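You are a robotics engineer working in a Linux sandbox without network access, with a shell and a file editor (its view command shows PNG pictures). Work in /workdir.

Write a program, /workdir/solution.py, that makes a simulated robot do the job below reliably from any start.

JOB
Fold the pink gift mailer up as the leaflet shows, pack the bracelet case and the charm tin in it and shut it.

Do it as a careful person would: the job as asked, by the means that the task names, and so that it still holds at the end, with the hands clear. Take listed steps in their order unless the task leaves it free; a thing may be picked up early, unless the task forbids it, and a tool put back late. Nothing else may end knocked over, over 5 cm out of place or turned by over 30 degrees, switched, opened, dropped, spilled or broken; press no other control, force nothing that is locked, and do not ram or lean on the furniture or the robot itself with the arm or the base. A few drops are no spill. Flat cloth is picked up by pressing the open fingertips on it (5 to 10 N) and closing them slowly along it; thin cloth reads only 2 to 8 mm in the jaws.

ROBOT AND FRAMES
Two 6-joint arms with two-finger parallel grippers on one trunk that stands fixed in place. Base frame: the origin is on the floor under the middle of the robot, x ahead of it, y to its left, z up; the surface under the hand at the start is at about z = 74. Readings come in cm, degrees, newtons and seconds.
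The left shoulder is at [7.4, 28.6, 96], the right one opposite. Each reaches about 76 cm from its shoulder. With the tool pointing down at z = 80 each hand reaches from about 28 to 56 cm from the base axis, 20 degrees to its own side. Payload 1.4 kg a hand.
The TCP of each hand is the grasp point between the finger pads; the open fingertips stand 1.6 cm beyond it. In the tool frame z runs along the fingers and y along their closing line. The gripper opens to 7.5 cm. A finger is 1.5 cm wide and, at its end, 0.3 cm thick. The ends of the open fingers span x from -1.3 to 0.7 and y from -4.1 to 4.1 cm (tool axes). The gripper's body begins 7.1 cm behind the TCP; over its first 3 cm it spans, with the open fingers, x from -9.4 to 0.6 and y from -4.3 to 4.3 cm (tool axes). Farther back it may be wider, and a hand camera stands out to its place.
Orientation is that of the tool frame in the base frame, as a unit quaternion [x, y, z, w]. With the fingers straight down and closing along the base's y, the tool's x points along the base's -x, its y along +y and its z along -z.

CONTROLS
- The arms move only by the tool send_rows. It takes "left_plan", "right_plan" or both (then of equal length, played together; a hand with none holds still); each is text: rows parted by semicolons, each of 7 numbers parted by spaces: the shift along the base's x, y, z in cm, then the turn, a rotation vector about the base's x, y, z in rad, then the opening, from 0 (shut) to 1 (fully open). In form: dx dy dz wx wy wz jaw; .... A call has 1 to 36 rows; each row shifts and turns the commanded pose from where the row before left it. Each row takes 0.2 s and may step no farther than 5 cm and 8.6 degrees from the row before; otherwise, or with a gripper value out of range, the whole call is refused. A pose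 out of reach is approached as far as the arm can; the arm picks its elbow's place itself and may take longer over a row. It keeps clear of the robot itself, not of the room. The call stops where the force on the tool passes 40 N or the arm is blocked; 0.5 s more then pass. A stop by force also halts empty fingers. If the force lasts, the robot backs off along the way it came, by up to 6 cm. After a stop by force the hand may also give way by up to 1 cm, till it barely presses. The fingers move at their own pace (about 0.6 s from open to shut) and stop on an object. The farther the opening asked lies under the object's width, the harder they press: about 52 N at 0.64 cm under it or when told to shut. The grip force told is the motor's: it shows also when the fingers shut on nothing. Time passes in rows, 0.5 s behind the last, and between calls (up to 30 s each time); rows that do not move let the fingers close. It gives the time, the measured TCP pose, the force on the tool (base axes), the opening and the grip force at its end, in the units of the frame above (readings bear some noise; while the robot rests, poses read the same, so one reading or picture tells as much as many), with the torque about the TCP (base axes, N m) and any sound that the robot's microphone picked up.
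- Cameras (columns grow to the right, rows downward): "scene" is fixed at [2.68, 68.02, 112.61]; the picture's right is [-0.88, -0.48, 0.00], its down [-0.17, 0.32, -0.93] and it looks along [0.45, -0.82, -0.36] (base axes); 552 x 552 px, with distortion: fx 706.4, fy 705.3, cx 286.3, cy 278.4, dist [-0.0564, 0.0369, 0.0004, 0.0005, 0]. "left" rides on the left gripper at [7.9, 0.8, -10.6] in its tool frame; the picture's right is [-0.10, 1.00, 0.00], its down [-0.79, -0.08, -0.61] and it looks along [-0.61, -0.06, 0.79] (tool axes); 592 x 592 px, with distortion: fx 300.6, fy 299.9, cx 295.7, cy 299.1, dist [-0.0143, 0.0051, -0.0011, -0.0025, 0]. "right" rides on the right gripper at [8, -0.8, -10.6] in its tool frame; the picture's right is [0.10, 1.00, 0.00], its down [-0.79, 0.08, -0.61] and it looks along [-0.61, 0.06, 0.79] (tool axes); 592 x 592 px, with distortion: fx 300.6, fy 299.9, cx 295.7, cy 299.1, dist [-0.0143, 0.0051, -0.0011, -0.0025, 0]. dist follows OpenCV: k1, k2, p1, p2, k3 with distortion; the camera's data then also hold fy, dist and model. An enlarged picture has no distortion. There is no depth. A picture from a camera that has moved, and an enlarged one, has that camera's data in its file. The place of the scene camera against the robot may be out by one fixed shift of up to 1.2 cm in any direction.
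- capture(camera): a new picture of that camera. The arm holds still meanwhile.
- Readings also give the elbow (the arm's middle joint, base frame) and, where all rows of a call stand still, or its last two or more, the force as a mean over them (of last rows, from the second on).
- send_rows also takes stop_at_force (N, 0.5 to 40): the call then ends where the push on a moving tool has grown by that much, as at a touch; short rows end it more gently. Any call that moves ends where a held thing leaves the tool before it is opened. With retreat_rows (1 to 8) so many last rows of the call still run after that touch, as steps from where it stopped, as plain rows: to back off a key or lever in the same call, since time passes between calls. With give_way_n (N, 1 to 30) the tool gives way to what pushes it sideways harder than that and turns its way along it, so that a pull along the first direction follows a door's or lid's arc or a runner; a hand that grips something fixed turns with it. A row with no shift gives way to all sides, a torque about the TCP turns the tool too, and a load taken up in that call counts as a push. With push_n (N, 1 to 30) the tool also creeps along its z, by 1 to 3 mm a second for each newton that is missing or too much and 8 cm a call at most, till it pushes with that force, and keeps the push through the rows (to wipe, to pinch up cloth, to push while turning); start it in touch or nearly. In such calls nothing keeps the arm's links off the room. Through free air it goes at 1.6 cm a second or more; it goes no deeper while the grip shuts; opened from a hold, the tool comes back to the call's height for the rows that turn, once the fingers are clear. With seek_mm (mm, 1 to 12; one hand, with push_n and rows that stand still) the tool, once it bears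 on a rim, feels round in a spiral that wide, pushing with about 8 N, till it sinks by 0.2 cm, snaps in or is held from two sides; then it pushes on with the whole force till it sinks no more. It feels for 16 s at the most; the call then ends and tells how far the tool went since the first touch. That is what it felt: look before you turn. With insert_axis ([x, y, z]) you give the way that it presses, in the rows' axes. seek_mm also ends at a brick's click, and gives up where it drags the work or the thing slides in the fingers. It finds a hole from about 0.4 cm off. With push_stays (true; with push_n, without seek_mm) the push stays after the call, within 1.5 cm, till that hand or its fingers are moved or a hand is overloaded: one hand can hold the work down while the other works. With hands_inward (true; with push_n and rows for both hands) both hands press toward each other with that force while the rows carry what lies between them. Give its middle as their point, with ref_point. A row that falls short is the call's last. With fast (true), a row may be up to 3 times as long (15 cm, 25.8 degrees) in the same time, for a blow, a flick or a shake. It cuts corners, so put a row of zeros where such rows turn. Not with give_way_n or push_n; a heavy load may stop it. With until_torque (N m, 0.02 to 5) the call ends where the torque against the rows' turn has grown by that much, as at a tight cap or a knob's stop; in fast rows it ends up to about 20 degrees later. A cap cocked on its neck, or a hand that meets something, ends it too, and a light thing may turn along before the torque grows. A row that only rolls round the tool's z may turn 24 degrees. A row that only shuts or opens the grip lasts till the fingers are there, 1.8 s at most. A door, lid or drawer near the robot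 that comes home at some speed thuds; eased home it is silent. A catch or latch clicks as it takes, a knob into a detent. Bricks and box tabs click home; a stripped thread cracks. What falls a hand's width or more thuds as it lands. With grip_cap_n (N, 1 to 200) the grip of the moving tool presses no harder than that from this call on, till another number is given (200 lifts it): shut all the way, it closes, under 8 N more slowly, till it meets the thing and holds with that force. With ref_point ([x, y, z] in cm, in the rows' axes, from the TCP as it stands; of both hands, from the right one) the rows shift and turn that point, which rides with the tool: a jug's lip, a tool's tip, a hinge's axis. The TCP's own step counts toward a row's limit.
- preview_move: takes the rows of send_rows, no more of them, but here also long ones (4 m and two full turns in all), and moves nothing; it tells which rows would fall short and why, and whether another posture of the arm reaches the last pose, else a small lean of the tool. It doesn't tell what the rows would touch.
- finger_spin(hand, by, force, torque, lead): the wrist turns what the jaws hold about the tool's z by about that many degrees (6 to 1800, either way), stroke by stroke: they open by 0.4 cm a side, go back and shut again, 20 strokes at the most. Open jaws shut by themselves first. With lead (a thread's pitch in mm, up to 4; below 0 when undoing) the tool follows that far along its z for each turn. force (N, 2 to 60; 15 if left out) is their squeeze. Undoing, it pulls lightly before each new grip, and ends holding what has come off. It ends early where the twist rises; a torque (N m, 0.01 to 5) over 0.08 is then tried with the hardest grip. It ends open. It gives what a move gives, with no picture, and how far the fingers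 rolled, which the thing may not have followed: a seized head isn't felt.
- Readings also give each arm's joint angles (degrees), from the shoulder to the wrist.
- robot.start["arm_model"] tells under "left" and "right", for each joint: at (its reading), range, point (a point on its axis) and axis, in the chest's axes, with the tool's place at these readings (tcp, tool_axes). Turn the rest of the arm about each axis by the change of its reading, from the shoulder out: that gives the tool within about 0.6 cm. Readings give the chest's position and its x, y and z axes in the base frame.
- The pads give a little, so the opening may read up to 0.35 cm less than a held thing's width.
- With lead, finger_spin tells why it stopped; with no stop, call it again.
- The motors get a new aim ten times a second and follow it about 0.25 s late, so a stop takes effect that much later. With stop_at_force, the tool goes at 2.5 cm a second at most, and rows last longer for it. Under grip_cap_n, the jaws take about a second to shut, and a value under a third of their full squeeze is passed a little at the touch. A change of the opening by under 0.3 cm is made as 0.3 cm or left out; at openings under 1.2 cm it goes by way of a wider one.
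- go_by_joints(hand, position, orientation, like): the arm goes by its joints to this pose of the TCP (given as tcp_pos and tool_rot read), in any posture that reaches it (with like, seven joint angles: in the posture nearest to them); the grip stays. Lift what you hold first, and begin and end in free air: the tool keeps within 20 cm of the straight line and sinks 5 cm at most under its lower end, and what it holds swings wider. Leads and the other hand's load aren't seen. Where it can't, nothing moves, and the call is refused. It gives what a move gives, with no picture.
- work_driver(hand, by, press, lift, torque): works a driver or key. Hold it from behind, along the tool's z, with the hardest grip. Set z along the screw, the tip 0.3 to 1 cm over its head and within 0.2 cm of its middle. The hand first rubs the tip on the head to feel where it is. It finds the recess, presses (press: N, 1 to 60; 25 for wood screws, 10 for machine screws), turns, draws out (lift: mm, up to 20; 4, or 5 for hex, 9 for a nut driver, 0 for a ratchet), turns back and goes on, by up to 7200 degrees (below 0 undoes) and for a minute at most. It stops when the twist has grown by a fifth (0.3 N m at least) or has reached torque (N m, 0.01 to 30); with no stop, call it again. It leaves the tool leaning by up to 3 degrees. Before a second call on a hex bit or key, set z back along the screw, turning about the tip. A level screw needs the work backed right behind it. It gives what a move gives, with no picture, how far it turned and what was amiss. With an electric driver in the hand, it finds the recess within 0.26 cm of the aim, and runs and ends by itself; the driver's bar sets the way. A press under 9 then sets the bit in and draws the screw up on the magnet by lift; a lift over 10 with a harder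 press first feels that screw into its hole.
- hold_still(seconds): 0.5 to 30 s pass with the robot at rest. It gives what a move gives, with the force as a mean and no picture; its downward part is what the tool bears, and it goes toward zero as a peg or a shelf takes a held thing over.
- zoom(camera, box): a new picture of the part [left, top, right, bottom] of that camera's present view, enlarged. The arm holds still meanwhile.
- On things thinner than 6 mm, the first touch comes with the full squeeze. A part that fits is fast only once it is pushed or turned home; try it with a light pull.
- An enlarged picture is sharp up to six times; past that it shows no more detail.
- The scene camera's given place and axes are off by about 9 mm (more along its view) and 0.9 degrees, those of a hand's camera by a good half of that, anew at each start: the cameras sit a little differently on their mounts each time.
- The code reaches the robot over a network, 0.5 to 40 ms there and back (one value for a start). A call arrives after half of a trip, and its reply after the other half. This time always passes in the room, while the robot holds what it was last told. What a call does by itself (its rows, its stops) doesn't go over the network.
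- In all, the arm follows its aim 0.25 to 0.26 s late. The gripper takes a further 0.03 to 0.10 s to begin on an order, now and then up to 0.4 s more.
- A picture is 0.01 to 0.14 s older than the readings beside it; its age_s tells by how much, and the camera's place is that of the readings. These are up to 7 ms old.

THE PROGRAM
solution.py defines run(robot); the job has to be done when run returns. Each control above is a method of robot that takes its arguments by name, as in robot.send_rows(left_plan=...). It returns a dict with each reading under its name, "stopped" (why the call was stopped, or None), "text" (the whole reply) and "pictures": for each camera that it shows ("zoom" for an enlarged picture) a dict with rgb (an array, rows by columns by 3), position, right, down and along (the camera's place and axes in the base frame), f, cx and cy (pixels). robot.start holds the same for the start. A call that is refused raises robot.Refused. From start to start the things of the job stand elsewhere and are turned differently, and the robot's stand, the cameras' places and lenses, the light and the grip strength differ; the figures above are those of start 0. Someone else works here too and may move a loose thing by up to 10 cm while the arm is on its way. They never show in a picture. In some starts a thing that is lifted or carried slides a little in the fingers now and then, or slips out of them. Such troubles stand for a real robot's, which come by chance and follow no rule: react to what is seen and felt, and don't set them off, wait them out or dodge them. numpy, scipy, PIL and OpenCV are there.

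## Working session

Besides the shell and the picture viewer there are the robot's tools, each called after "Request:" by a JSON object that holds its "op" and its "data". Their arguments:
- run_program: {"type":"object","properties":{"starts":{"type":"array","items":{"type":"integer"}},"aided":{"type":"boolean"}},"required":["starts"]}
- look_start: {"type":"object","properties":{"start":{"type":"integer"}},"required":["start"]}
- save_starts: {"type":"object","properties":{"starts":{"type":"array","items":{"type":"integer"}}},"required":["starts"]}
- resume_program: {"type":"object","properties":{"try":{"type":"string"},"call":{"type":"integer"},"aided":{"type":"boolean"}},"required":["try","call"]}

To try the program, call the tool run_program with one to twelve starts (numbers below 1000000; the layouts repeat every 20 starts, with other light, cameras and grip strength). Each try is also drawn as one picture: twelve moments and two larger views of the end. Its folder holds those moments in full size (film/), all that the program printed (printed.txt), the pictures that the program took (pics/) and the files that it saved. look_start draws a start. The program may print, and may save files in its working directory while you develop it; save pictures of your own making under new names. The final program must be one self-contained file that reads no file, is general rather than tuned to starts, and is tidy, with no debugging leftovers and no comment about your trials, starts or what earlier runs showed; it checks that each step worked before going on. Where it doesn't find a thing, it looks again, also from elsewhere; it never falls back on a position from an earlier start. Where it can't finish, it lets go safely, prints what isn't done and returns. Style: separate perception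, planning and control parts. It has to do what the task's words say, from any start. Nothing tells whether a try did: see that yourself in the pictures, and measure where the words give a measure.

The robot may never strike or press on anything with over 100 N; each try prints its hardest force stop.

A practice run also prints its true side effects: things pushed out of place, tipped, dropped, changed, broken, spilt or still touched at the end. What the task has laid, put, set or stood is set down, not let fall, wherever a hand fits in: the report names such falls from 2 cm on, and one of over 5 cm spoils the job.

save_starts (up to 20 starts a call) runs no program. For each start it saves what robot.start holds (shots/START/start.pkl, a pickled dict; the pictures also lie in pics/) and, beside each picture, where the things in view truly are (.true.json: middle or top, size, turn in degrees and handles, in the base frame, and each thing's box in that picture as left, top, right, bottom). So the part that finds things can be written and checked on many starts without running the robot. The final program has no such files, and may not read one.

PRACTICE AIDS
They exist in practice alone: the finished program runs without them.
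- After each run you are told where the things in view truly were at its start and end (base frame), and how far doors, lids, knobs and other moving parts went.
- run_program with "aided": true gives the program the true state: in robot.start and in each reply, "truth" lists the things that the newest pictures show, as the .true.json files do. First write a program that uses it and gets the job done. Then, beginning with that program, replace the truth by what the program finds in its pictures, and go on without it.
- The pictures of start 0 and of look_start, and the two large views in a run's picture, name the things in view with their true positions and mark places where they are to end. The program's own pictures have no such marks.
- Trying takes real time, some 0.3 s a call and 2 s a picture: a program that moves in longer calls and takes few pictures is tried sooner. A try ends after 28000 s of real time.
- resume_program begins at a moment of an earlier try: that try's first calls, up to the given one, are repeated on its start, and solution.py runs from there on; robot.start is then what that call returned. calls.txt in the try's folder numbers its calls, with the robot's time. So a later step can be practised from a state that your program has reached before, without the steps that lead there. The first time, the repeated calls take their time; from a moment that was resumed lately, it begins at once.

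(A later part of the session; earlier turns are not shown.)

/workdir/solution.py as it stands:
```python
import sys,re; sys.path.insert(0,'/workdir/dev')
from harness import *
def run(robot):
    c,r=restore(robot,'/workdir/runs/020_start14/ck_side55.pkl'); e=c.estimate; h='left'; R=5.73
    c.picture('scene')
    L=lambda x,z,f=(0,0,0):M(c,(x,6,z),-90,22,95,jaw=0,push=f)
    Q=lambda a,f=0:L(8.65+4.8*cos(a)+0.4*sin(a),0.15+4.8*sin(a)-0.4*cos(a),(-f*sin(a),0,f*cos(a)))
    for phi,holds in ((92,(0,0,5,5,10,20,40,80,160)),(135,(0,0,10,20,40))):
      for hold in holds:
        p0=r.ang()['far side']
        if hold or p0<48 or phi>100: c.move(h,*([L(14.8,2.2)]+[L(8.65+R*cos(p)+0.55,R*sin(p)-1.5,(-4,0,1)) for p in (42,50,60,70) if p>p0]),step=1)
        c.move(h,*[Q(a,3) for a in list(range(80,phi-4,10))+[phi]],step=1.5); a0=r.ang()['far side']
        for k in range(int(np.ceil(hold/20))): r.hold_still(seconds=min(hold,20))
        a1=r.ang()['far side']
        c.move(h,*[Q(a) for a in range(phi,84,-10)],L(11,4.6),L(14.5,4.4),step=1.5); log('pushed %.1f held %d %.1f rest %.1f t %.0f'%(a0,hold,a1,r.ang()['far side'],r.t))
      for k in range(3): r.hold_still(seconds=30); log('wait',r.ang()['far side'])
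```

```bash
cd /workdir; cat src/d_control.py dev/harness.py dev/mock.py dev/last.sh dev/mont.py
```

```text
# =============================================================================
# Control
# =============================================================================

JAW = 7.5
SERVO_GIVE = 1 / vec(5.2, 5.2, 5.2, 0.35, 0.35, 0.35)    # degrees per N m


class Station:
    """A place on a hand's way: the true pose, the opening, and the force exerted at the tool point ref."""

    def __init__(self, pose, jaw=None, push=(0, 0, 0), ref=TIP):
        self.pose, self.jaw, self.push, self.ref = pose, jaw, np.asarray(push, float), np.asarray(ref, float)

    @property
    def point(self):
        return carry(self.pose, self.ref)

    def shifted(self, shift, jaw=None):
        return Station(frame(None, shift) @ self.pose, self.jaw if jaw is None else jaw, ref=self.ref)

    def toward(self, other, share):
        rotation = turn(np.degrees(turn_vector(other.pose[:3, :3] @ self.pose[:3, :3].T)), share) @ self.pose[:3, :3]
        ref = (1 - share) * self.ref + share * other.ref
        point = (1 - share) * self.point + share * other.point
        return Station(frame(rotation, point - rotation @ ref), (1 - share) * self.jaw + share * other.jaw,
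                       (1 - share) * self.push + share * other.push, ref)


class Control:
    """Moves the hands to true poses, by way of the estimate of the arms' errors."""

    def __init__(self, robot):
        self.robot = robot
        self.reading = robot.start
        chest = np.array(robot.start["chest position"], float)
        self.arms = {h: Arm(robot.start["arm_model"][h], chest) for h in HANDS}
        self.estimate = Estimate(self.arms)
        self.sent, self.aimed, self.station = {}, {}, {}
        for hand in HANDS:
            self.rebase(hand, min(JAW, round(self.opening(hand), 1)))

    # ---- readings

    def read_pose(self, hand):
        return frame(Rotation.from_quat(self.reading[hand + "_tool_rot"]).as_matrix(),
                     self.reading[hand + "_tcp_pos"])

    def joints(self, hand):
        return np.array(self.reading[hand + "_joint angles"], float)[JOINTS]

    def opening(self, hand):
        return self.reading[hand + "_grip_width"]

    def force(self, hand):
        return np.array(self.reading.get(hand + "_mean force", self.reading[hand + "_force"]), float)

    def pose(self, hand):
        """Where the tool truly is."""
        return self.estimate.correction(hand, self.joints(hand)) @ self.read_pose(hand)

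    def picture(self, camera, box=None):
        if box is None:
            data = self.robot.capture(camera=camera)["pictures"][camera]
        else:
            data = self.robot.zoom(camera=camera, box=[int(v) for v in box])["pictures"]["zoom"]
        if camera == "scene":
            return Picture(data, camera)
        return Picture(data, camera, self.joints(camera), self.read_pose(camera))

    # ---- from stations to rows

    def rebase(self, hand, jaw):
        """Takes the place where the hand stands as the place where it is told to be."""
        self.sent[hand], self.aimed[hand] = self.read_pose(hand), self.joints(hand)
        self.station[hand] = Station(self.pose(hand), jaw)

    def joints_for(self, hand, station, seed):
        """The joint aims that bring the tool to a station with its force, and the miss."""
        arm = self.arms[hand]
        for _ in range(3):
            offsets, shoulder = self.estimate.arm_errors(hand, seed)
            goal = invert(shoulder) @ station.pose
            true, _ = arm.solve(goal, seed + offsets, margin=-8)
            seed, change = true - offsets, np.abs(true - offsets - seed).max()
            if change < 4:
                break
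        pose, points, axes = arm.chain(true)
        torque = np.cross(axes, carry(pose, station.ref) - points) @ station.push / 100
        joints = seed + torque * (SERVO_GIVE + self.estimate.sag(hand))
        allowed = np.clip(joints, arm.limits[:, 0] + 1.5, arm.limits[:, 1] - 1.5)
        reached = arm.chain(true + allowed - joints)[0]
        miss = np.r_[goal[:3, 3] - reached[:3, 3], 15 * turn_vector(goal[:3, :3] @ reached[:3, :3].T)]
        return allowed, np.linalg.norm(miss)

    def rows(self, hand, stations, step):
        """Stations and joint aims, row by row, along straight lines."""
        out, last, joints = [], self.station[hand], self.aimed[hand]
        for station in stations:
            station = Station(station.pose, last.jaw if station.jaw is None else station.jaw, station.push, station.ref)
            way = np.linalg.norm(carry(last.pose, station.ref) - station.point)
            angle = np.degrees(np.linalg.norm(turn_vector(station.pose[:3, :3] @ last.pose[:3, :3].T)))
            push = np.linalg.norm(station.push - last.push)
            count = int(np.ceil(max(way / step, angle / min(7.0, 2 + 3 * step), push / 8, 1e-6)))
            for k in range(1, count + 1):
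                between = last.toward(station, k / count)
                joints, miss = self.joints_for(hand, between, joints)
                if miss > 0.3:
                    raise Trouble(f"the {hand} hand cannot reach along its path")
                out.append((between, joints))
            last = station
        return out

    def play(self, paths, **options):
        """Sends rows for one or both hands; tells why they stopped, if they did."""
        length = max(len(path) for path in paths.values())
        for first in range(0, length, 36):
            plans = {}
            for hand, path in paths.items():
                text = []
                for k in range(first, min(first + 36, length)):
                    self.station[hand], self.aimed[hand] = path[min(k, len(path) - 1)]
                    pose, last = self.arms[hand].chain(self.aimed[hand])[0], self.sent[hand]
                    row = [*(pose[:3, 3] - last[:3, 3]), *turn_vector(pose[:3, :3] @ last[:3, :3].T),
                           np.clip(self.station[hand].jaw / JAW, 0, 1)]
                    text.append(" ".join(f"{v:.5f}" for v in row))
                    self.sent[hand] = pose
                plans[hand + "_plan"] = "; ".join(text)
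            self.reading = self.robot.send_rows(**plans, **options)
            fault = self.reading["stopped"] or next((k for k in self.reading if "out of reach" in k), None)
            if fault:
                for hand in paths:
                    self.rebase(hand, self.station[hand].jaw)
                return fault
        return None

    def move(self, hand, *stations, step=3.0, rest=0, **options):
        path = self.rows(hand, stations, step)
        return self.play({hand: path + path[-1:] * rest}, **options)

    def swing(self, **stations):
        """Takes hands through free air by their joints."""
        paths = {}
        for hand, station in stations.items():
            start = self.aimed[hand]
            goal, miss = self.joints_for(hand, station, start)
            if miss > 0.3:
                raise Trouble(f"the {hand} hand cannot reach its place")
            station = Station(station.pose, self.station[hand].jaw if station.jaw is None else station.jaw, ref=station.ref)
            count = int(np.ceil(max((np.abs(goal - start) / (3, 3, 4, 5, 5, 5)).max(), 1)))
            paths[hand] = [(station, start + (goal - start) * k / count) for k in range(1, count + 1)]
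        return self.play(paths)

    def grip(self, hand, jaw, rows=5, **options):
        now = self.station[hand]
        return self.play({hand: [(Station(now.pose, jaw, now.push, now.ref), self.aimed[hand])] * rows}, **options)
import sys, glob, pickle, os, time, traceback
import numpy as np
np.set_printoptions(precision=2, suppress=True, linewidth=200)
for f in sorted(glob.glob('/workdir/src/*.py')): exec(compile(open(f).read(), f, 'exec'), globals())
TN={'left side':'far side','right side':'near side','left front ear':'far front ear','right front ear':'near front ear','left back ear':'far back ear','right back ear':'near back ear','front wall':'front','wall top':'roll','inner wall':'inner','back wall':'back','lid':'lid','lid flap':'flap','left lid wing':'far wing','right lid wing':'near wing'}
SH={'far side':'fS','near side':'nS','far front ear':'fFE','near front ear':'nFE','far back ear':'fBE','near back ear':'nBE','front':'F','roll':'R','inner':'I','back':'B','lid':'L','flap':'Fl','far wing':'fW','near wing':'nW'}
LOG=None
def log(*a):
    global LOG
    if LOG is None: LOG=open('log.txt','w')
    print(*a,file=LOG,flush=True)
class Spy:
    """Wraps the robot: counts calls, keeps the truth, logs sounds."""
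    def __init__(s,r): s.r=r; s.start=r.start; s.Refused=r.Refused; s.n=0; s.T={}; s.fresh=set(); s.note(r.start); s.t=0
    def note(s,o):
        s.fresh=set()
        for t in o.get('truth',[]):
            n=t['name'].replace('pink gift mailer ',''); n=TN.get(n,n); s.T[n]=t; s.fresh.add(n)
        s.t=o.get('t',getattr(s,'t',0))
    def __getattr__(s,k):
        f=getattr(s.r,k)
        def g(**kw):
            o=f(**kw); s.n+=1; s.note(o)
            if o.get('stopped'): log('  STOP',s.n,o['stopped'])
            for l in o['text'].split('\n'):
                if any(w in l for w in ('sound','short','heard','click','reach','thud')): log('  TEXT',s.n,l[:260])
            return o
        return g
    def ang(s): return {h:s.T[h]['now'] for h in HINGES if h in s.T}
    def box(s):
        m=s.T['pink gift mailer']; return np.array(m['centre']),(m['yaw']%360)-180
    def line(s):
        if 'pink gift mailer' not in s.T: return ''
        c,y=s.box(); return 'box %.1f %.1f %.1f y%.0f t%.0f | '%(*c,y,s.T['pink gift mailer']['tilt'])+' '.join('%s=%.0f%s'%(SH[h],a,'' if h in s.fresh else '?') for h,a in s.ang().items() if abs(a)>0.6)
REC=[]
def show(c,tag,*hands):
    out=''
    REC.append(dict(tag=tag,reading={k:v for k,v in c.reading.items() if k not in('pictures','truth','text')},aimed=dict(c.aimed))); pickle.dump((REC,c.arms),open('rec.pkl','wb'))
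    for h in hands:
        B=invert(c.estimate.floor); st=c.station[h]; p=carry(B@c.pose(h),st.ref); a=carry(B,st.point); out+=' %s tip%s lag%s F%s'%(h[0],p,p-a,(B[:3,:3]@c.force(h)).round(0))+(' w%.2f g%.0f'%(c.opening(h),c.reading[h+'_grasp_force']) if c.opening(h)>0.1 else '')
    log('#%d %s'%(c.robot.n,tag),out,c.robot.line())
def checkpoint(obj,c,name):
    """Saves the program's state at the present call, for resume_program."""
    r=c.robot; c.robot=None
    try: pickle.dump(dict(obj=obj,n=r.n,T=r.T),open(f'ck_{name}.pkl','wb'))
    finally: c.robot=r
    log('CHECKPOINT',name,'call',r.n)
def restore(robot,path):
    d=pickle.load(open(path,'rb')); r=Spy(robot); r.n=d['n']; r.T={**d['T'],**r.T}; o=d['obj']; c=getattr(o,'control',o); c.robot=r
    if not hasattr(c,'station'): c.station={h:Station(c.estimate.correction(h,c.aimed[h])@c.sent[h],c.jaw[h]*7.5) for h in HANDS}
    return o,r
def tool(at,heading,lean=0,toward=0,ref=TIP):
    R=turn(vec(-sin(toward),cos(toward),0),lean)@turn(EZ,heading)@FINGERS_DOWN
    return frame(R,np.asarray(at,float)-R@ref)
def M(c,at,heading,lean=0,toward=0,ref=TIP,jaw=None,push=(0,0,0)):
    """Station given in mailer axes, z from the table."""
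    x,y,_,_,_,yaw=c.estimate.mean[c.estimate.POSE]
    return Station(frame(turn(EZ,yaw),(x,y,TABLE))@tool(at,heading,lean,toward,ref),jaw,turn(EZ,yaw)@np.array(push,float),ref)
def sync(c):
    cen,yaw=c.robot.box(); e=c.estimate; e.mean[54:56]=cen[:2]; e.mean[59]=yaw
def both(c,step=3.0,rest=0,**kw):
    opts={k:kw.pop(k) for k in list(kw) if k not in HANDS}
    paths={h:c.rows(h,ps,step) for h,ps in kw.items()}
    return c.play({h:p+p[-1:]*rest for h,p in paths.items()},**opts)
"""Dry run of solution.py on a purely kinematic robot (blank pictures): catches crashes and reach faults."""
import sys,os,pickle,json,runpy
sys.path.insert(0,'/workdir/dev')
from harness import *
class Mock:
    class Refused(Exception): pass
    def __init__(s,i,ck=None):
        s.start=pickle.load(open(f'/workdir/shots/{i}/start.pkl','rb')); T={}
        for c in ['scene','left','right']:
            for t in json.load(open(f'/workdir/shots/{i}/pics/000_{c}.true.json'))['things']: T[t['name']]=t
        s.start['truth']=list(T.values()); s.cur={k:v for k,v in s.start.items() if k!='pictures'}
        s.arms={h:Arm(s.start['arm_model'][h],np.array(s.start['chest position'])) for h in HANDS}
        s.mount={h:invert(s.pose(h))@Picture(s.start['pictures'][h],h).pose for h in HANDS}
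        if ck:
            o=pickle.load(open(ck,'rb'))['obj']; c=getattr(o,'control',o); s.cur={k:v for k,v in c.reading.items() if k not in('pictures','truth')}
        s.cur['text']=''; s.cur['stopped']=None; s.P={h:s.pose(h) for h in HANDS}
    def pose(s,h): return frame(Rotation.from_quat(s.cur[h+'_tool_rot']).as_matrix(),s.cur[h+'_tcp_pos'])
    def send_rows(s,left_plan=None,right_plan=None,**kw):
        s.cur=dict(s.cur)
        for h,pl in (('left',left_plan),('right',right_plan)):
            if not pl: continue
            rows=np.array([[float(v) for v in r.split()] for r in pl.split(';')]); assert len(rows)<=36
            q=np.array(s.cur[h+'_joint angles'])[JOINTS]
            for r in rows:
                assert np.linalg.norm(r[:3])<=5 and np.degrees(np.linalg.norm(r[3:6]))<=8.6 and 0<=r[6]<=1,r
                s.P[h]=frame(cv2.Rodrigues(r[3:6])[0]@s.P[h][:3,:3],s.P[h][:3,3]+r[:3]); q,_=s.arms[h].solve(s.P[h],q,0)
            s.cur[h+'_tcp_pos']=s.P[h][:3,3].tolist(); s.cur[h+'_tool_rot']=Rotation.from_matrix(s.P[h][:3,:3]).as_quat().tolist()
            s.cur[h+'_joint angles']=np.insert(q,2,0).tolist(); s.cur[h+'_grip_width']=rows[-1,6]*7.5
        s.cur['t']+=0.2*len(rows)+0.5
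        return s.cur
    def hold_still(s,seconds): return s.cur
    def capture(s,camera):
        p=dict(s.start['pictures'][camera]); p['rgb']=p['rgb']*0+100
        if camera!='scene':
            T=s.P[camera]@s.mount[camera]; p.update(position=T[:3,3],right=T[:3,0],down=T[:3,1],along=T[:3,2])
        return dict(text='',stopped=None,pictures={camera:p,'zoom':p})
    def zoom(s,camera,box): return s.capture(camera)
if __name__=='__main__':
    os.makedirs('/tmp/mock',exist_ok=True); os.chdir('/tmp/mock')
    runpy.run_path('/workdir/solution.py')['run'](Mock(int(sys.argv[1]),sys.argv[2] if len(sys.argv)>2 else None)); print('mock ok')
#!/bin/bash
cd /workdir; d=$(ls -d runs/* | sort -t/ -k2 -n | tail -1); echo $d; tail -${1:-60} $d/log.txt; tail -8 $d/printed.txt | cut -c1-300
import sys,cv2,numpy as np,glob,os
def mont(files,out='/tmp/a.png',cols=3,size=592):
    ims=[]
    for f in files:
        im=cv2.imread(f); im=cv2.resize(im,(size,int(size*im.shape[0]/im.shape[1])),interpolation=cv2.INTER_AREA if im.shape[1]>size else cv2.INTER_CUBIC)
        cv2.putText(im,os.path.basename(f)[:-4],(5,18),0,0.55,(0,255,255),2); ims.append(im)
    H=max(i.shape[0] for i in ims)
    ims=[np.vstack([i,np.zeros((H-i.shape[0],size,3),np.uint8)]) for i in ims]
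    while len(ims)%cols: ims.append(np.zeros_like(ims[0]))
    cv2.imwrite(out,np.vstack([np.hstack(ims[i:i+cols]) for i in range(0,len(ims),cols)]))
if __name__=='__main__':
    a=sys.argv[1:]; cols=int(a[0]); size=int(a[1]); mont(a[2:],cols=cols,size=size)
```

```bash
cd /workdir; cat src/c_perception.py; cat runs/020_start14/solution.py
```

```text
# =============================================================================
# Perception
# =============================================================================

class Picture:
    """A camera picture with its lens and the pose that the readings give it."""

    def __init__(self, data, camera, joints=None, tool=None):
        self.rgb = data["rgb"]
        self.camera, self.joints, self.tool = camera, joints, tool
        self.focal = vec(data["f"], data.get("fy", data["f"]))
        self.centre = vec(data["cx"], data["cy"])
        self.dist = np.array(data.get("dist", np.zeros(5)), float)
        self.pose = frame(square_up(np.array([data["right"], data["down"], data["along"]]).T),
                          data["position"])
        self.size = vec(self.rgb.shape[1], self.rgb.shape[0])

    def project(self, pose, points):
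        local = carry(invert(pose), points)
        flat = local[..., :2] / np.maximum(local[..., 2:], 0.5)
        x, y = np.clip(flat[..., 0], -2, 2), np.clip(flat[..., 1], -2, 2)
        k1, k2, p1, p2, k3 = self.dist
        r = x * x + y * y
        gain = 1 + r * (k1 + r * (k2 + r * k3))
        bent = np.stack([x * gain + 2 * p1 * x * y + p2 * (r + 2 * x * x),
                         y * gain + p1 * (r + 2 * y * y) + 2 * p2 * x * y], -1)
        return np.where(local[..., 2:] > 0.5, bent * self.focal + self.centre, -1e4)

    def rays(self, pose, pixels):
        lens = np.array([[self.focal[0], 0, self.centre[0]], [0, self.focal[1], self.centre[1]], [0, 0, 1]])
        flat = cv2.undistortPoints(np.array(pixels, float).reshape(-1, 1, 2), lens, self.dist)[:, 0]
        return np.c_[flat, np.ones(len(flat))] @ pose[:3, :3].T

    def on_plane(self, pose, pixels, height):
        rays = self.rays(pose, pixels)
        return pose[:3, 3] + rays * ((height - pose[2, 3]) / np.minimum(rays[:, 2:], -1e-3))

    def inside(self, pixels, border=0):
        return ((pixels >= border) & (pixels <= self.size - 1 - border)).all(-1)


def sample(image, pixels):
    return map_coordinates(image, [pixels[..., 1], pixels[..., 0]], order=1, mode="nearest")


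def pinkness(rgb):
    rgb = rgb.astype(np.float32)
    return rgb[..., 0] + rgb[..., 2] - 2 * rgb[..., 1]


FINGER_MARK = vec(0.6, 0.1, 1.37)


def find_fingertip(picture, near):
    """The pixel of the dark fingertip that reaches up to about this pixel."""
    scale = picture.focal[0] / 300
    corner = np.maximum(near - scale * vec(36, 32), 0).astype(int)
    end = (near + scale * vec(36, 48)).astype(int)
    grey = picture.rgb[corner[1]:end[1], corner[0]:end[0]].max(2).astype(np.float32)
    grey = cv2.GaussianBlur(grey, (0, 0), 0.4 * scale)
    dark, light = np.percentile(grey[-int(10 * scale):], 15), np.percentile(grey[:int(14 * scale)], 30)
    count, labels, stats, _ = cv2.connectedComponentsWithStats((grey < (dark + light) / 2).astype(np.uint8))
    rooted = [i for i in range(1, count) if stats[i, 1] + stats[i, 3] == len(grey) and stats[i, 1] > 0]
    if not rooted or light - dark < 35:
        return None
    rows, columns = np.nonzero(labels == max(rooted, key=lambda i: stats[i, 4]))
    top = rows < rows.min() + 5 * scale
    if np.ptp(columns[top]) > 14 * scale:
        return None
    return corner + vec(columns[top].mean(), rows[top].mean())


def edge_samples(spacing=0.4):
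    """Points along the cut edges of each panel, with their outward normals."""
    names, points, normals = [], [], []
    for name, panel in PANELS.items():
        others = [p.outline for n, p in PANELS.items() if n != name]
        for ring in [panel.outline] + panel.holes:
            for a, b in zip(ring, np.roll(ring, -1, 0)):
                length = np.linalg.norm(b - a)
                along = (b - a) / length
                normal = vec(along[1], -along[0])
                for s in np.arange(0.3, length - 0.25, spacing):
                    point = a + along * s
                    beyond = tuple(float(v) for v in point + 0.06 * normal)
                    if all(cv2.pointPolygonTest(o, beyond, False) < 0 for o in others):
                        names.append(name)
                        points.append(vec(*point, 0))
                        normals.append(vec(*normal, 0))
    return np.array(names), np.array(points), np.array(normals)


EDGE_PANEL, EDGE_POINT, EDGE_NORMAL = edge_samples()
FINGER_HULL = np.array([(0.75, -0.1, 1.7), (-0.5, -0.1, 1.7), (0.75, 0.4, 1.7), (-0.5, 0.4, 1.7),
                        (0.8, 3.4, -7.1), (0.8, -0.1, -7.1), (-9.4, 3.4, -7.1), (-9.4, -0.1, -7.1)])


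class Estimate:
    """Gaussian belief over the arms' errors, the mailer's pose and its hinge angles."""

    ARM_SPREAD = np.r_[[0.5, 0.7, 1.0, 2.5, 2.5, 2.5],      # joint offsets
                       [0.0, 0.04, 0.06, 0.35, 0.35, 0.3],   # sag per N m
                       [0.9, 0.9, 0.5, 0.6, 0.6, 0.5],       # place of the shoulder
                       [0.45, 0.45, 0.45, 0.4, 0.4, 0.4]]    # place of the camera
    ARM_MEAN = np.r_[np.zeros(6), [0.0, 0.04, 0.03, 0.6, 0.8, 0.3], np.zeros(12)]
    ARM = {"left": slice(0, 24), "right": slice(24, 48)}
    SCENE, POSE, ANGLES, JITTER = slice(48, 54), slice(54, 60), slice(60, 74), slice(74, 80)

    def __init__(self, arms):
        self.arms = arms
        self.mean = np.r_[self.ARM_MEAN, self.ARM_MEAN, np.zeros(6),
                          [0, 0, TABLE + CARD / 2, 0, 0, 0], np.zeros(14 + 6)]
        spread = np.r_[self.ARM_SPREAD, self.ARM_SPREAD, [1.0, 1.0, 1.0, 0.8, 0.8, 0.8],
                       [5, 5, 0.001, 0.01, 0.01, 10], np.full(14, 0.1), np.ones(6)]
        self.cov = np.diag(spread ** 2 + 1e-8)

    # ---- what the belief says

    @property
    def floor(self):
        x, y, z, roll, pitch, yaw = self.mean[self.POSE]
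        return frame(turn(vec(roll, pitch, 0), 1.0) @ turn(EZ, yaw), (x, y, z))

    @property
    def angles(self):
        return dict(zip(HINGES, self.mean[self.ANGLES]))

    def frames(self):
        return panel_frames(self.floor, self.angles)

    def index(self, hinge):
        return self.ANGLES.start + HINGES.index(hinge)

    def spread(self, hinge):
        return np.sqrt(self.cov[self.index(hinge), self.index(hinge)])

    def sag(self, hand):
        """How far each link bends beyond its motor, degrees per N m."""
        return np.maximum(self.mean[self.ARM[hand]][6:12], 0)

    def arm_errors(self, hand, joints, errors=None):
        """The joints' offsets and the shoulder's displacement at these joint angles."""
        errors = self.mean[self.ARM[hand]] if errors is None else errors
        arm = self.arms[hand]
        return (errors[:6] + errors[6:12] * arm.gravity(joints),
                small_frame(errors[12:15], errors[15:18], arm.points[0]))

    def correction(self, hand, joints, errors=None):
        """Takes a pose that rides on the hand from where it is read to where it is."""
        offsets, shoulder = self.arm_errors(hand, joints, errors)
        arm = self.arms[hand]
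        return shoulder @ arm.chain(joints + offsets)[0] @ invert(arm.chain(joints)[0])

    def camera(self, picture, state=None):
        state = self.mean if state is None else state
        if picture.camera == "scene":
            return picture.pose @ small_frame(state[self.SCENE][:3], state[self.SCENE][3:])
        errors, jitter = state[self.ARM[picture.camera]], state[self.JITTER]
        return (self.correction(picture.camera, picture.joints, errors) @ picture.tool
                @ small_frame(jitter[:3], jitter[3:], vec(-4.3, 0, -12))
                @ self.mounted(picture, errors))

    @staticmethod
    def mounted(picture, errors):
        """The camera's pose in its tool's frame."""
        return invert(picture.tool) @ picture.pose @ small_frame(errors[18:21], errors[21:24])

    # ---- changing it

    def reset(self, index, value, spread):
        self.mean[index] = value
        self.cov[index, :] = self.cov[:, index] = 0
        self.cov[index, index] = spread ** 2

    def expect(self, hinge, angle, spread):
        self.reset(self.index(hinge), angle, spread)

    def loosen(self, shift, yaw):
        """The mailer may have slid by about this much."""
        for offset, spread in ((0, shift), (1, shift), (5, yaw)):
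            self.cov[self.POSE.start + offset, self.POSE.start + offset] += spread ** 2

    def see_fingertips(self, picture, opening):
        """Ties the camera's mount to the fingertips that it shows."""
        part = self.ARM[picture.camera]
        marks = np.array([FINGER_MARK * (1, s, 1) + (0, s * opening / 2, 0) for s in (1, -1)])
        found = [find_fingertip(picture, p) for p in picture.project(self.mounted(picture, self.mean[part]), marks)]
        if any(f is None for f in found):
            return False

        def pixels(state):
            return picture.project(self.mounted(picture, state[part]), marks).ravel()

        state = self.mean.copy()
        for _ in range(4):
            slope = np.array([(pixels(state + 1e-3 * e) - pixels(state)) / 1e-3 for e in np.eye(len(state))]).T
            miss = np.ravel(found) - pixels(state) + slope @ (state - self.mean)
            variance = slope @ self.cov @ slope.T + np.eye(4) * (0.4 * picture.focal[0] / 300) ** 2
            gain = self.cov @ slope.T @ np.linalg.inv(variance)
            state = self.mean + gain @ miss
        if miss @ np.linalg.solve(variance, miss) > 25:
            return False
        self.mean, self.cov = state, self.cov - gain @ slope @ self.cov
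        return True

    def camera_slopes(self, picture):
        """How the camera shifts and turns (base axes, cm and rad) with each number of the state."""
        base = self.camera(picture)
        slopes = np.zeros((6, len(self.mean)))
        parts = [self.SCENE] if picture.camera == "scene" else [self.ARM[picture.camera], self.JITTER]
        for i in np.r_[tuple(parts)]:
            state = self.mean.copy()
            state[i] += 1e-3
            moved = self.camera(picture, state)
            slopes[:, i] = np.r_[moved[:3, 3] - base[:3, 3], turn_vector(moved[:3, :3] @ base[:3, :3].T)] / 1e-3
        return slopes

    def edge_slopes(self, picture, camera, camera_slopes, frames, names, points, normals):
        """How far each edge point moves along its picture normal with each number of the state."""
        pixels = picture.project(camera, points)
        pull = np.stack([((picture.project(camera, points + 1e-3 * e) - pixels) * normals).sum(1) / 1e-3
                         for e in np.eye(3)], 1)
        slopes = -np.c_[pull, np.cross(points - camera[:3, 3], pull)] @ camera_slopes
        slopes[:, self.POSE] = np.c_[pull, np.radians(np.cross(points - frames["floor"][:3, 3], pull))]
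        for hinge in HINGES:
            rides = np.isin(names, [n for n in HINGES if hinge in hinge_chain(n)])
            pivot, axis = carry(frames[hinge], PANELS[hinge].pivot), frames[hinge][:3, :3] @ PANELS[hinge].axis
            slopes[rides, self.index(hinge)] = np.radians(np.cross(points[rides] - pivot, pull[rides]) @ axis)
        return slopes

    def see_flat(self, picture, opening):
        for i, spread in zip(np.r_[self.JITTER], [0.04] * 3 + [0.15] * 3):
            self.reset(i, 0.0, spread)
        prior, information = self.mean.copy(), np.linalg.inv(self.cov)
        image = cv2.GaussianBlur(pinkness(picture.rgb), (0, 0), 0.7)
        mask = np.zeros(image.shape, np.uint8)
        mount = self.mounted(picture, self.mean[self.ARM[picture.camera]])
        for s in (1, -1):
            hull = picture.project(mount, FINGER_HULL * (1, s, 1) + (0, s * opening / 2, 0))
            cv2.fillConvexPoly(mask, cv2.convexHull(hull.astype(np.int32)), 1)
        mask[420:] = 1
        mask = cv2.dilate(mask, np.ones((9, 9))).astype(np.float32)
        camera_slopes = self.camera_slopes(picture)
        cov = self.cov
        outer = np.array([n != "floor" and not (8.5 < abs(p[0]) < 9.1 and abs(p[1]) < 13.4)
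                          for n, p in zip(EDGE_PANEL, EDGE_POINT)])
        for reach in (40, 40, 30, 20, 12, 8, 5, 4, 3, 3):
            camera, frames = self.camera(picture), self.frames()
            points = carry(frames["floor"], EDGE_POINT + EZ * CARD / 2)
            out = EDGE_NORMAL @ frames["floor"][:3, :3].T
            pixels = picture.project(camera, points)
            along = unit(picture.project(camera, points + 0.05 * np.cross(EZ, out)) - pixels)
            normals = along[:, ::-1] * (1, -1)
            normals *= np.sign(((picture.project(camera, points + 0.05 * out) - pixels) * normals).sum(1))[:, None]
            steps = np.arange(-reach - 1, reach + 1.1, 0.5)
            profile = sample(image, pixels[:, None] + steps[None, :, None] * normals[:, None])
            drop = profile[:, :-2] - profile[:, 2:]
            best = np.clip(drop.argmax(1), 1, drop.shape[1] - 2)
            a, b, c = (drop[np.arange(len(best)), best + k] for k in (-1, 0, 1))
            offset = steps[best + 1] + 0.5 * np.clip(0.5 * (a - c) / (a - 2 * b + c - 1e-6), -1, 1)
            good = (picture.inside(pixels, 4) & (b > 12) & (np.abs(offset) < reach) & (sample(mask, pixels) < 0.5)
                    & (sample(mask, pixels + offset[:, None] * normals) < 0.5) & (outer | (reach < 4)))
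            slopes = self.edge_slopes(picture, camera, camera_slopes, frames, EDGE_PANEL, points, normals)
            start, scale = self.mean.copy(), max(reach / 4, 0.6)
            for _ in range(4):
                miss = offset - slopes @ (self.mean - start)
                weight = 0.2 * good / (scale ** 2 + miss ** 2)
                cov = np.linalg.inv(information + slopes.T @ (slopes * weight[:, None]))
                self.mean = self.mean + cov @ (slopes.T @ (weight * miss) - information @ (self.mean - prior))
        self.cov = cov
        return int((good & (np.abs(miss) < 1.2)).sum()), int(good.sum())

import sys,re; sys.path.insert(0,'/workdir/dev')
from harness import *
def run(robot):
    c,r=restore(robot,'/workdir/runs/008_start14/ck_cal.pkl'); e=c.estimate
    c.picture('scene'); h='left'; R=5.73
    def G(rho,w,P,jaw,a,z=0):
        return M(c,(8.65-a,5.5,0.3+z),-90,rho,180,ref=vec(0.15,-w/2-0.12,1.6),jaw=jaw,push=(0,0,-P))
    def go(seq,tag,**kw): c.move(h,*[G(*s) for s in seq],step=0.8,**kw); show(c,tag,h)
    c.swing(right=M(c,(4,-16,6),70,35,-90),left=G(3,6.6,0,6.6,1,z=3)); c.picture('right'); c.picture('scene')
    for cyc,(P,S) in enumerate(((24,12),)):
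        sync(c); p0=r.ang()['far side']; a=min(2.5,6.9-R*cos(p0)); r0=-3
        I=vec(-a+0.12,0.15); E=lambda p:R*vec(cos(p),sin(p))+0.15*vec(sin(p),-cos(p))
        v=E(p0)-I; hh=v@vec(-sin(r0),cos(r0))
        go([(r0,7.5,0,7.5,a,1),(r0,7.5,P,7.5,a)],'down')
        seq=[]
        for p in np.arange(p0,100,4):
            v=E(p)-I; d=np.linalg.norm(v); w=np.sqrt(d*d-hh*hh); rho=np.degrees(np.arctan2(v[1],v[0])-np.arctan2(hh,w))
            if rho>36: break
            seq+=[(rho,w,P,w-0.8,a)]*(1 if seq else 4)
        go(seq,'to %.0f w%.1f'%(p-4,seq[-1][1]),grip_cap_n=S)
        go([(seq[-1][0],seq[-1][1],P,7.5,a),(seq[-1][0]-5,7.5,10,7.5,a),(5,7.5,5,7.5,a),(3,7.5,0,7.5,a,3)],'free')
    sync(c)
    L=lambda x,z,f=(0,0,0):M(c,(x,6,z),-90,22,95,jaw=0,push=f)
    c.move(h,L(12,5),L(15.3,3),L(15.3,0.5),grip_cap_n=200)
    H=lambda z,P=0:M(c,(0,-6,z),70,25,-100,push=(0,0,-P))
    c.move('right',H(1.5),H(0.45),H(0.45,22)); show(c,'hold','right')
    c.move(h,L(14.6,0.5),*[L(8.65+R*cos(p)+0.45,R*sin(p)-1.0,(-5*(1-p/100),0,2)) for p in (15,25,35,45,55)],step=0.6); show(c,'55',h)
    Q=lambda a,f=0:L(8.65+4.8*cos(a)+0.4*sin(a),0.15+4.8*sin(a)-0.4*cos(a),(-f*sin(a),0,f*cos(a)))
    checkpoint(c,c,'side55')
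    for phi,hold in ((90,0),(90,10),(90,30),(120,0),(120,10),(150,0),(150,10),(170,0)):
        c.move(h,*[Q(a,3) for a in range(70,phi+1,10)],step=1.5); show(c,'push%d'%phi,h)
        if hold: r.hold_still(seconds=hold); show(c,'held%d'%hold)
        c.move(h,*[Q(a) for a in range(phi,min(phi-70,60),-10)],step=1.5); show(c,'rel')
        if hold==30 or phi==170: r.hold_still(seconds=30); show(c,'wait30')
    c.picture('scene')
```

```bash
cd /workdir; cat runs/008_start14/solution.py; ls runs/008_start14 runs/022_start14 runs/022_start14/pics; cat solution.py; cat runs/022_start14/log.txt; python3 - <<'E'
import json
d=json.load(open('shots/14/pics/000_scene.true.json'))
print(d.keys())
for t in d['things']: print(json.dumps(t)[:600])
E
```

```text
import sys; sys.path.insert(0,'/workdir/dev')
from harness import *
def run(robot):
    c=Control(Spy(robot)); e=c.estimate
    calibrate(c); checkpoint(c,c,'cal')
    B=e.floor
    for h,s in (('left',1),('right',-1)):
        for at,hd,ln,tw in [((0,s*3),-s*40,0,0),((0,s*3),-s*90,30,s*90),((-10,s*3),-s*90,30,180)]:
            c.move(h,B@tool((*at,3),hd,ln,tw)); c.move(h,B@tool((*at,1),hd,ln,tw),step=1,rest=2); show(c,'above',h)
            for z in (0.4,0,-0.4,-0.8,-1.4):
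                c.move(h,B@tool((*at,z),hd,ln,tw),rest=3); show(c,'z%.1f'%z,h)
            c.move(h,B@tool((*at,4),hd,ln,tw))
        c.move(h,B@tool((0,s*10,12),-s*60),tool((26,s*38,92),-s*20))
runs/008_start14:
calls.txt
ck_cal.pkl
film
film.png
log.txt
pics
printed.txt
solution.py

runs/022_start14:
calls.txt
film
film.png
log.txt
pics
printed.txt
solution.py

runs/022_start14/pics:
054_scene.json
054_scene.png
import sys,re; sys.path.insert(0,'/workdir/dev')
from harness import *
def run(robot):
    c,r=restore(robot,'/workdir/runs/020_start14/ck_side55.pkl'); e=c.estimate; h='left'; R=5.73
    c.picture('scene')
    L=lambda x,z,f=(0,0,0):M(c,(x,6,z),-90,22,95,jaw=0,push=f)
    Q=lambda a,f=0:L(8.65+4.8*cos(a)+0.4*sin(a),0.15+4.8*sin(a)-0.4*cos(a),(-f*sin(a),0,f*cos(a)))
    for phi,holds in ((92,(0,0,5,5,10,20,40,80,160)),(135,(0,0,10,20,40))):
      for hold in holds:
        p0=r.ang()['far side']
        if hold or p0<48 or phi>100: c.move(h,*([L(14.8,2.2)]+[L(8.65+R*cos(p)+0.55,R*sin(p)-1.5,(-4,0,1)) for p in (42,50,60,70) if p>p0]),step=1)
        c.move(h,*[Q(a,3) for a in list(range(80,phi-4,10))+[phi]],step=1.5); a0=r.ang()['far side']
        for k in range(int(np.ceil(hold/20))): r.hold_still(seconds=min(hold,20))
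        a1=r.ang()['far side']
        c.move(h,*[Q(a) for a in range(phi,84,-10)],L(11,4.6),L(14.5,4.4),step=1.5); log('pushed %.1f held %d %.1f rest %.1f t %.0f'%(a0,hold,a1,r.ang()['far side'],r.t))
      for k in range(3): r.hold_still(seconds=30); log('wait',r.ang()['far side'])
pushed 92.2 held 0 92.2 rest 44.3 t 76
pushed 96.2 held 0 96.2 rest 47.3 t 81
pushed 96.4 held 5 96.4 rest 54.9 t 92
pushed 97.7 held 5 97.7 rest 56.6 t 102
pushed 97.3 held 10 97.2 rest 56.6 t 118
pushed 97.6 held 20 97.3 rest 56.7 t 144
pushed 97.4 held 40 96.3 rest 56.7 t 190
pushed 97.0 held 80 95.0 rest 56.7 t 277
pushed 96.1 held 160 93.4 rest 56.7 t 446
wait 56.7
wait 56.7
wait 56.6
pushed 131.1 held 0 131.1 rest 65.3 t 545
pushed 133.2 held 0 133.2 rest 69.4 t 552
pushed 133.8 held 10 133.7 rest 79.2 t 569
pushed 134.3 held 20 134.0 rest 79.7 t 596
pushed 134.4 held 40 133.2 rest 79.8 t 644
wait 79.8
wait 79.7
wait 79.7
dict_keys(['time_s', 'things'])
{"name": "pink gift mailer", "centre": [38.2, 3.9, 74.1], "size": [17.3, 15.3, 0.3], "yaw": 177.0, "tilt": 0, "foot_top_z": [74.0, 74.3], "box": [223, 315, 393, 388]}
{"name": "bracelet case", "centre": [41.8, -40.7, 74.9], "size": [8.4, 5.4, 1.8], "yaw": 24.0, "tilt": 0, "foot_top_z": [74.0, 75.8], "box": [362, 240, 411, 257]}
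{"name": "pink gift mailer inside", "top": [38.2, 3.7, 74.3], "size": [14.6, 11.6], "yaw": 177.0}
{"name": "charm tin", "centre": [38.3, 33.7, 74.8], "size": [5.0, 5.0, 1.7], "yaw": -66.0, "tilt": 0, "foot_top_z": [74.0, 75.7], "box": [159, 440, 213, 484]}
{"name": "pink gift mailer wall top", "centre": [38.8, 17.6, 74.1], "moves": "turns", "axis": [1.0, -0.05, 0.0], "pivot": [38.8, 17.2, 74.1], "now": -0.0, "shut_open": [90.0, 0.0], "box": [197, 374, 327, 411]}
{"name": "pink gift mailer front wall", "centre": [38.7, 14.4, 74.1], "moves": "turns", "axis": [1.0, -0.05, 0.0], "pivot": [38.5, 11.5, 74.1], "now": -0.0, "shut_open": [90.0, 0.0], "box": [196, 356, 350, 411]}
{"name": "pink gift mailer inner wall", "centre": [38.9, 20.7, 74.1], "handles": [[39.0, 22.7, 74.1]], "moves": "turns", "axis": [1.0, -0.05, 0.0], "pivot": [38.8, 17.9, 74.1], "now": -0.0, "shut_open": [90.0, 0.0], "box": [171, 377, 324, 436]}
{"name": "pink gift mailer right front ear", "centre": [27.2, 14.6, 74.1], "handles": [[27.7, 16.9, 74.1]], "moves": "turns", "axis": [1.0, -0.05, 0.0], "pivot": [26.9, 11.7, 74.1], "now": -0.0, "shut_open": [90.0, 0.0], "box": [332, 386, 395, 420]}
{"name": "pink gift mailer left front ear", "centre": [50.1, 13.6, 74.1], "handles": [[49.1, 15.9, 74.1]], "moves": "turns", "axis": [1.0, -0.05, 0.0], "pivot": [50.1, 10.6, 74.1], "now": -0.0, "shut_open": [90.0, 0.0], "box": [167, 346, 222, 375]}
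{"name": "pink gift mailer right lid wing", "centre": [26.8, -16.5, 74.1], "handles": [[24.9, -17.8, 74.1]], "moves": "turns", "axis": [0.05, 1.0, 0.0], "pivot": [29.0, -16.3, 74.1], "now": 0.0, "shut_open": [90.0, 0.0], "box": [405, 293, 459, 324]}
{"name": "pink gift mailer right side", "centre": [26.7, 4.4, 74.1], "moves": "turns", "axis": [0.05, 1.0, 0.0], "pivot": [29.5, 4.3, 74.1], "now": -0.0, "shut_open": [90.0, 0.0], "box": [350, 339, 434, 398]}
{"name": "pink gift mailer lid", "centre": [37.2, -16.6, 74.1], "moves": "turns", "axis": [-1.0, 0.05, 0.0], "pivot": [37.6, -9.5, 74.1], "now": 0.0, "shut_open": [90.0, 0.0], "box": [300, 275, 434, 323]}
{"name": "pink gift mailer right back ear", "centre": [26.2, -5.9, 74.1], "handles": [[26.5, -8.1, 74.1]], "moves": "turns", "axis": [-1.0, 0.05, 0.0], "pivot": [26.3, -2.9, 74.1], "now": 0.0, "shut_open": [90.0, 0.0], "box": [395, 324, 440, 347]}
{"name": "pink gift mailer back wall", "centre": [37.7, -6.7, 74.1], "moves": "turns", "axis": [-1.0, 0.05, 0.0], "pivot": [37.8, -3.8, 74.1], "now": -0.0, "shut_open": [90.0, 0.0], "box": [280, 302, 407, 339]}
{"name": "pink gift mailer lid flap", "centre": [36.8, -26.2, 74.1], "handles": [[36.7, -27.9, 74.1]], "moves": "turns", "axis": [-1.0, 0.05, 0.0], "pivot": [36.9, -23.8, 74.1], "now": 0.0, "shut_open": [90.0, 0.0], "box": [341, 268, 431, 291]}
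{"name": "pink gift mailer left side", "centre": [49.7, 3.3, 74.1], "moves": "turns", "axis": [-0.05, -1.0, 0.0], "pivot": [46.8, 3.5, 74.1], "now": -0.0, "shut_open": [90.0, 0.0], "box": [188, 309, 279, 356]}
```

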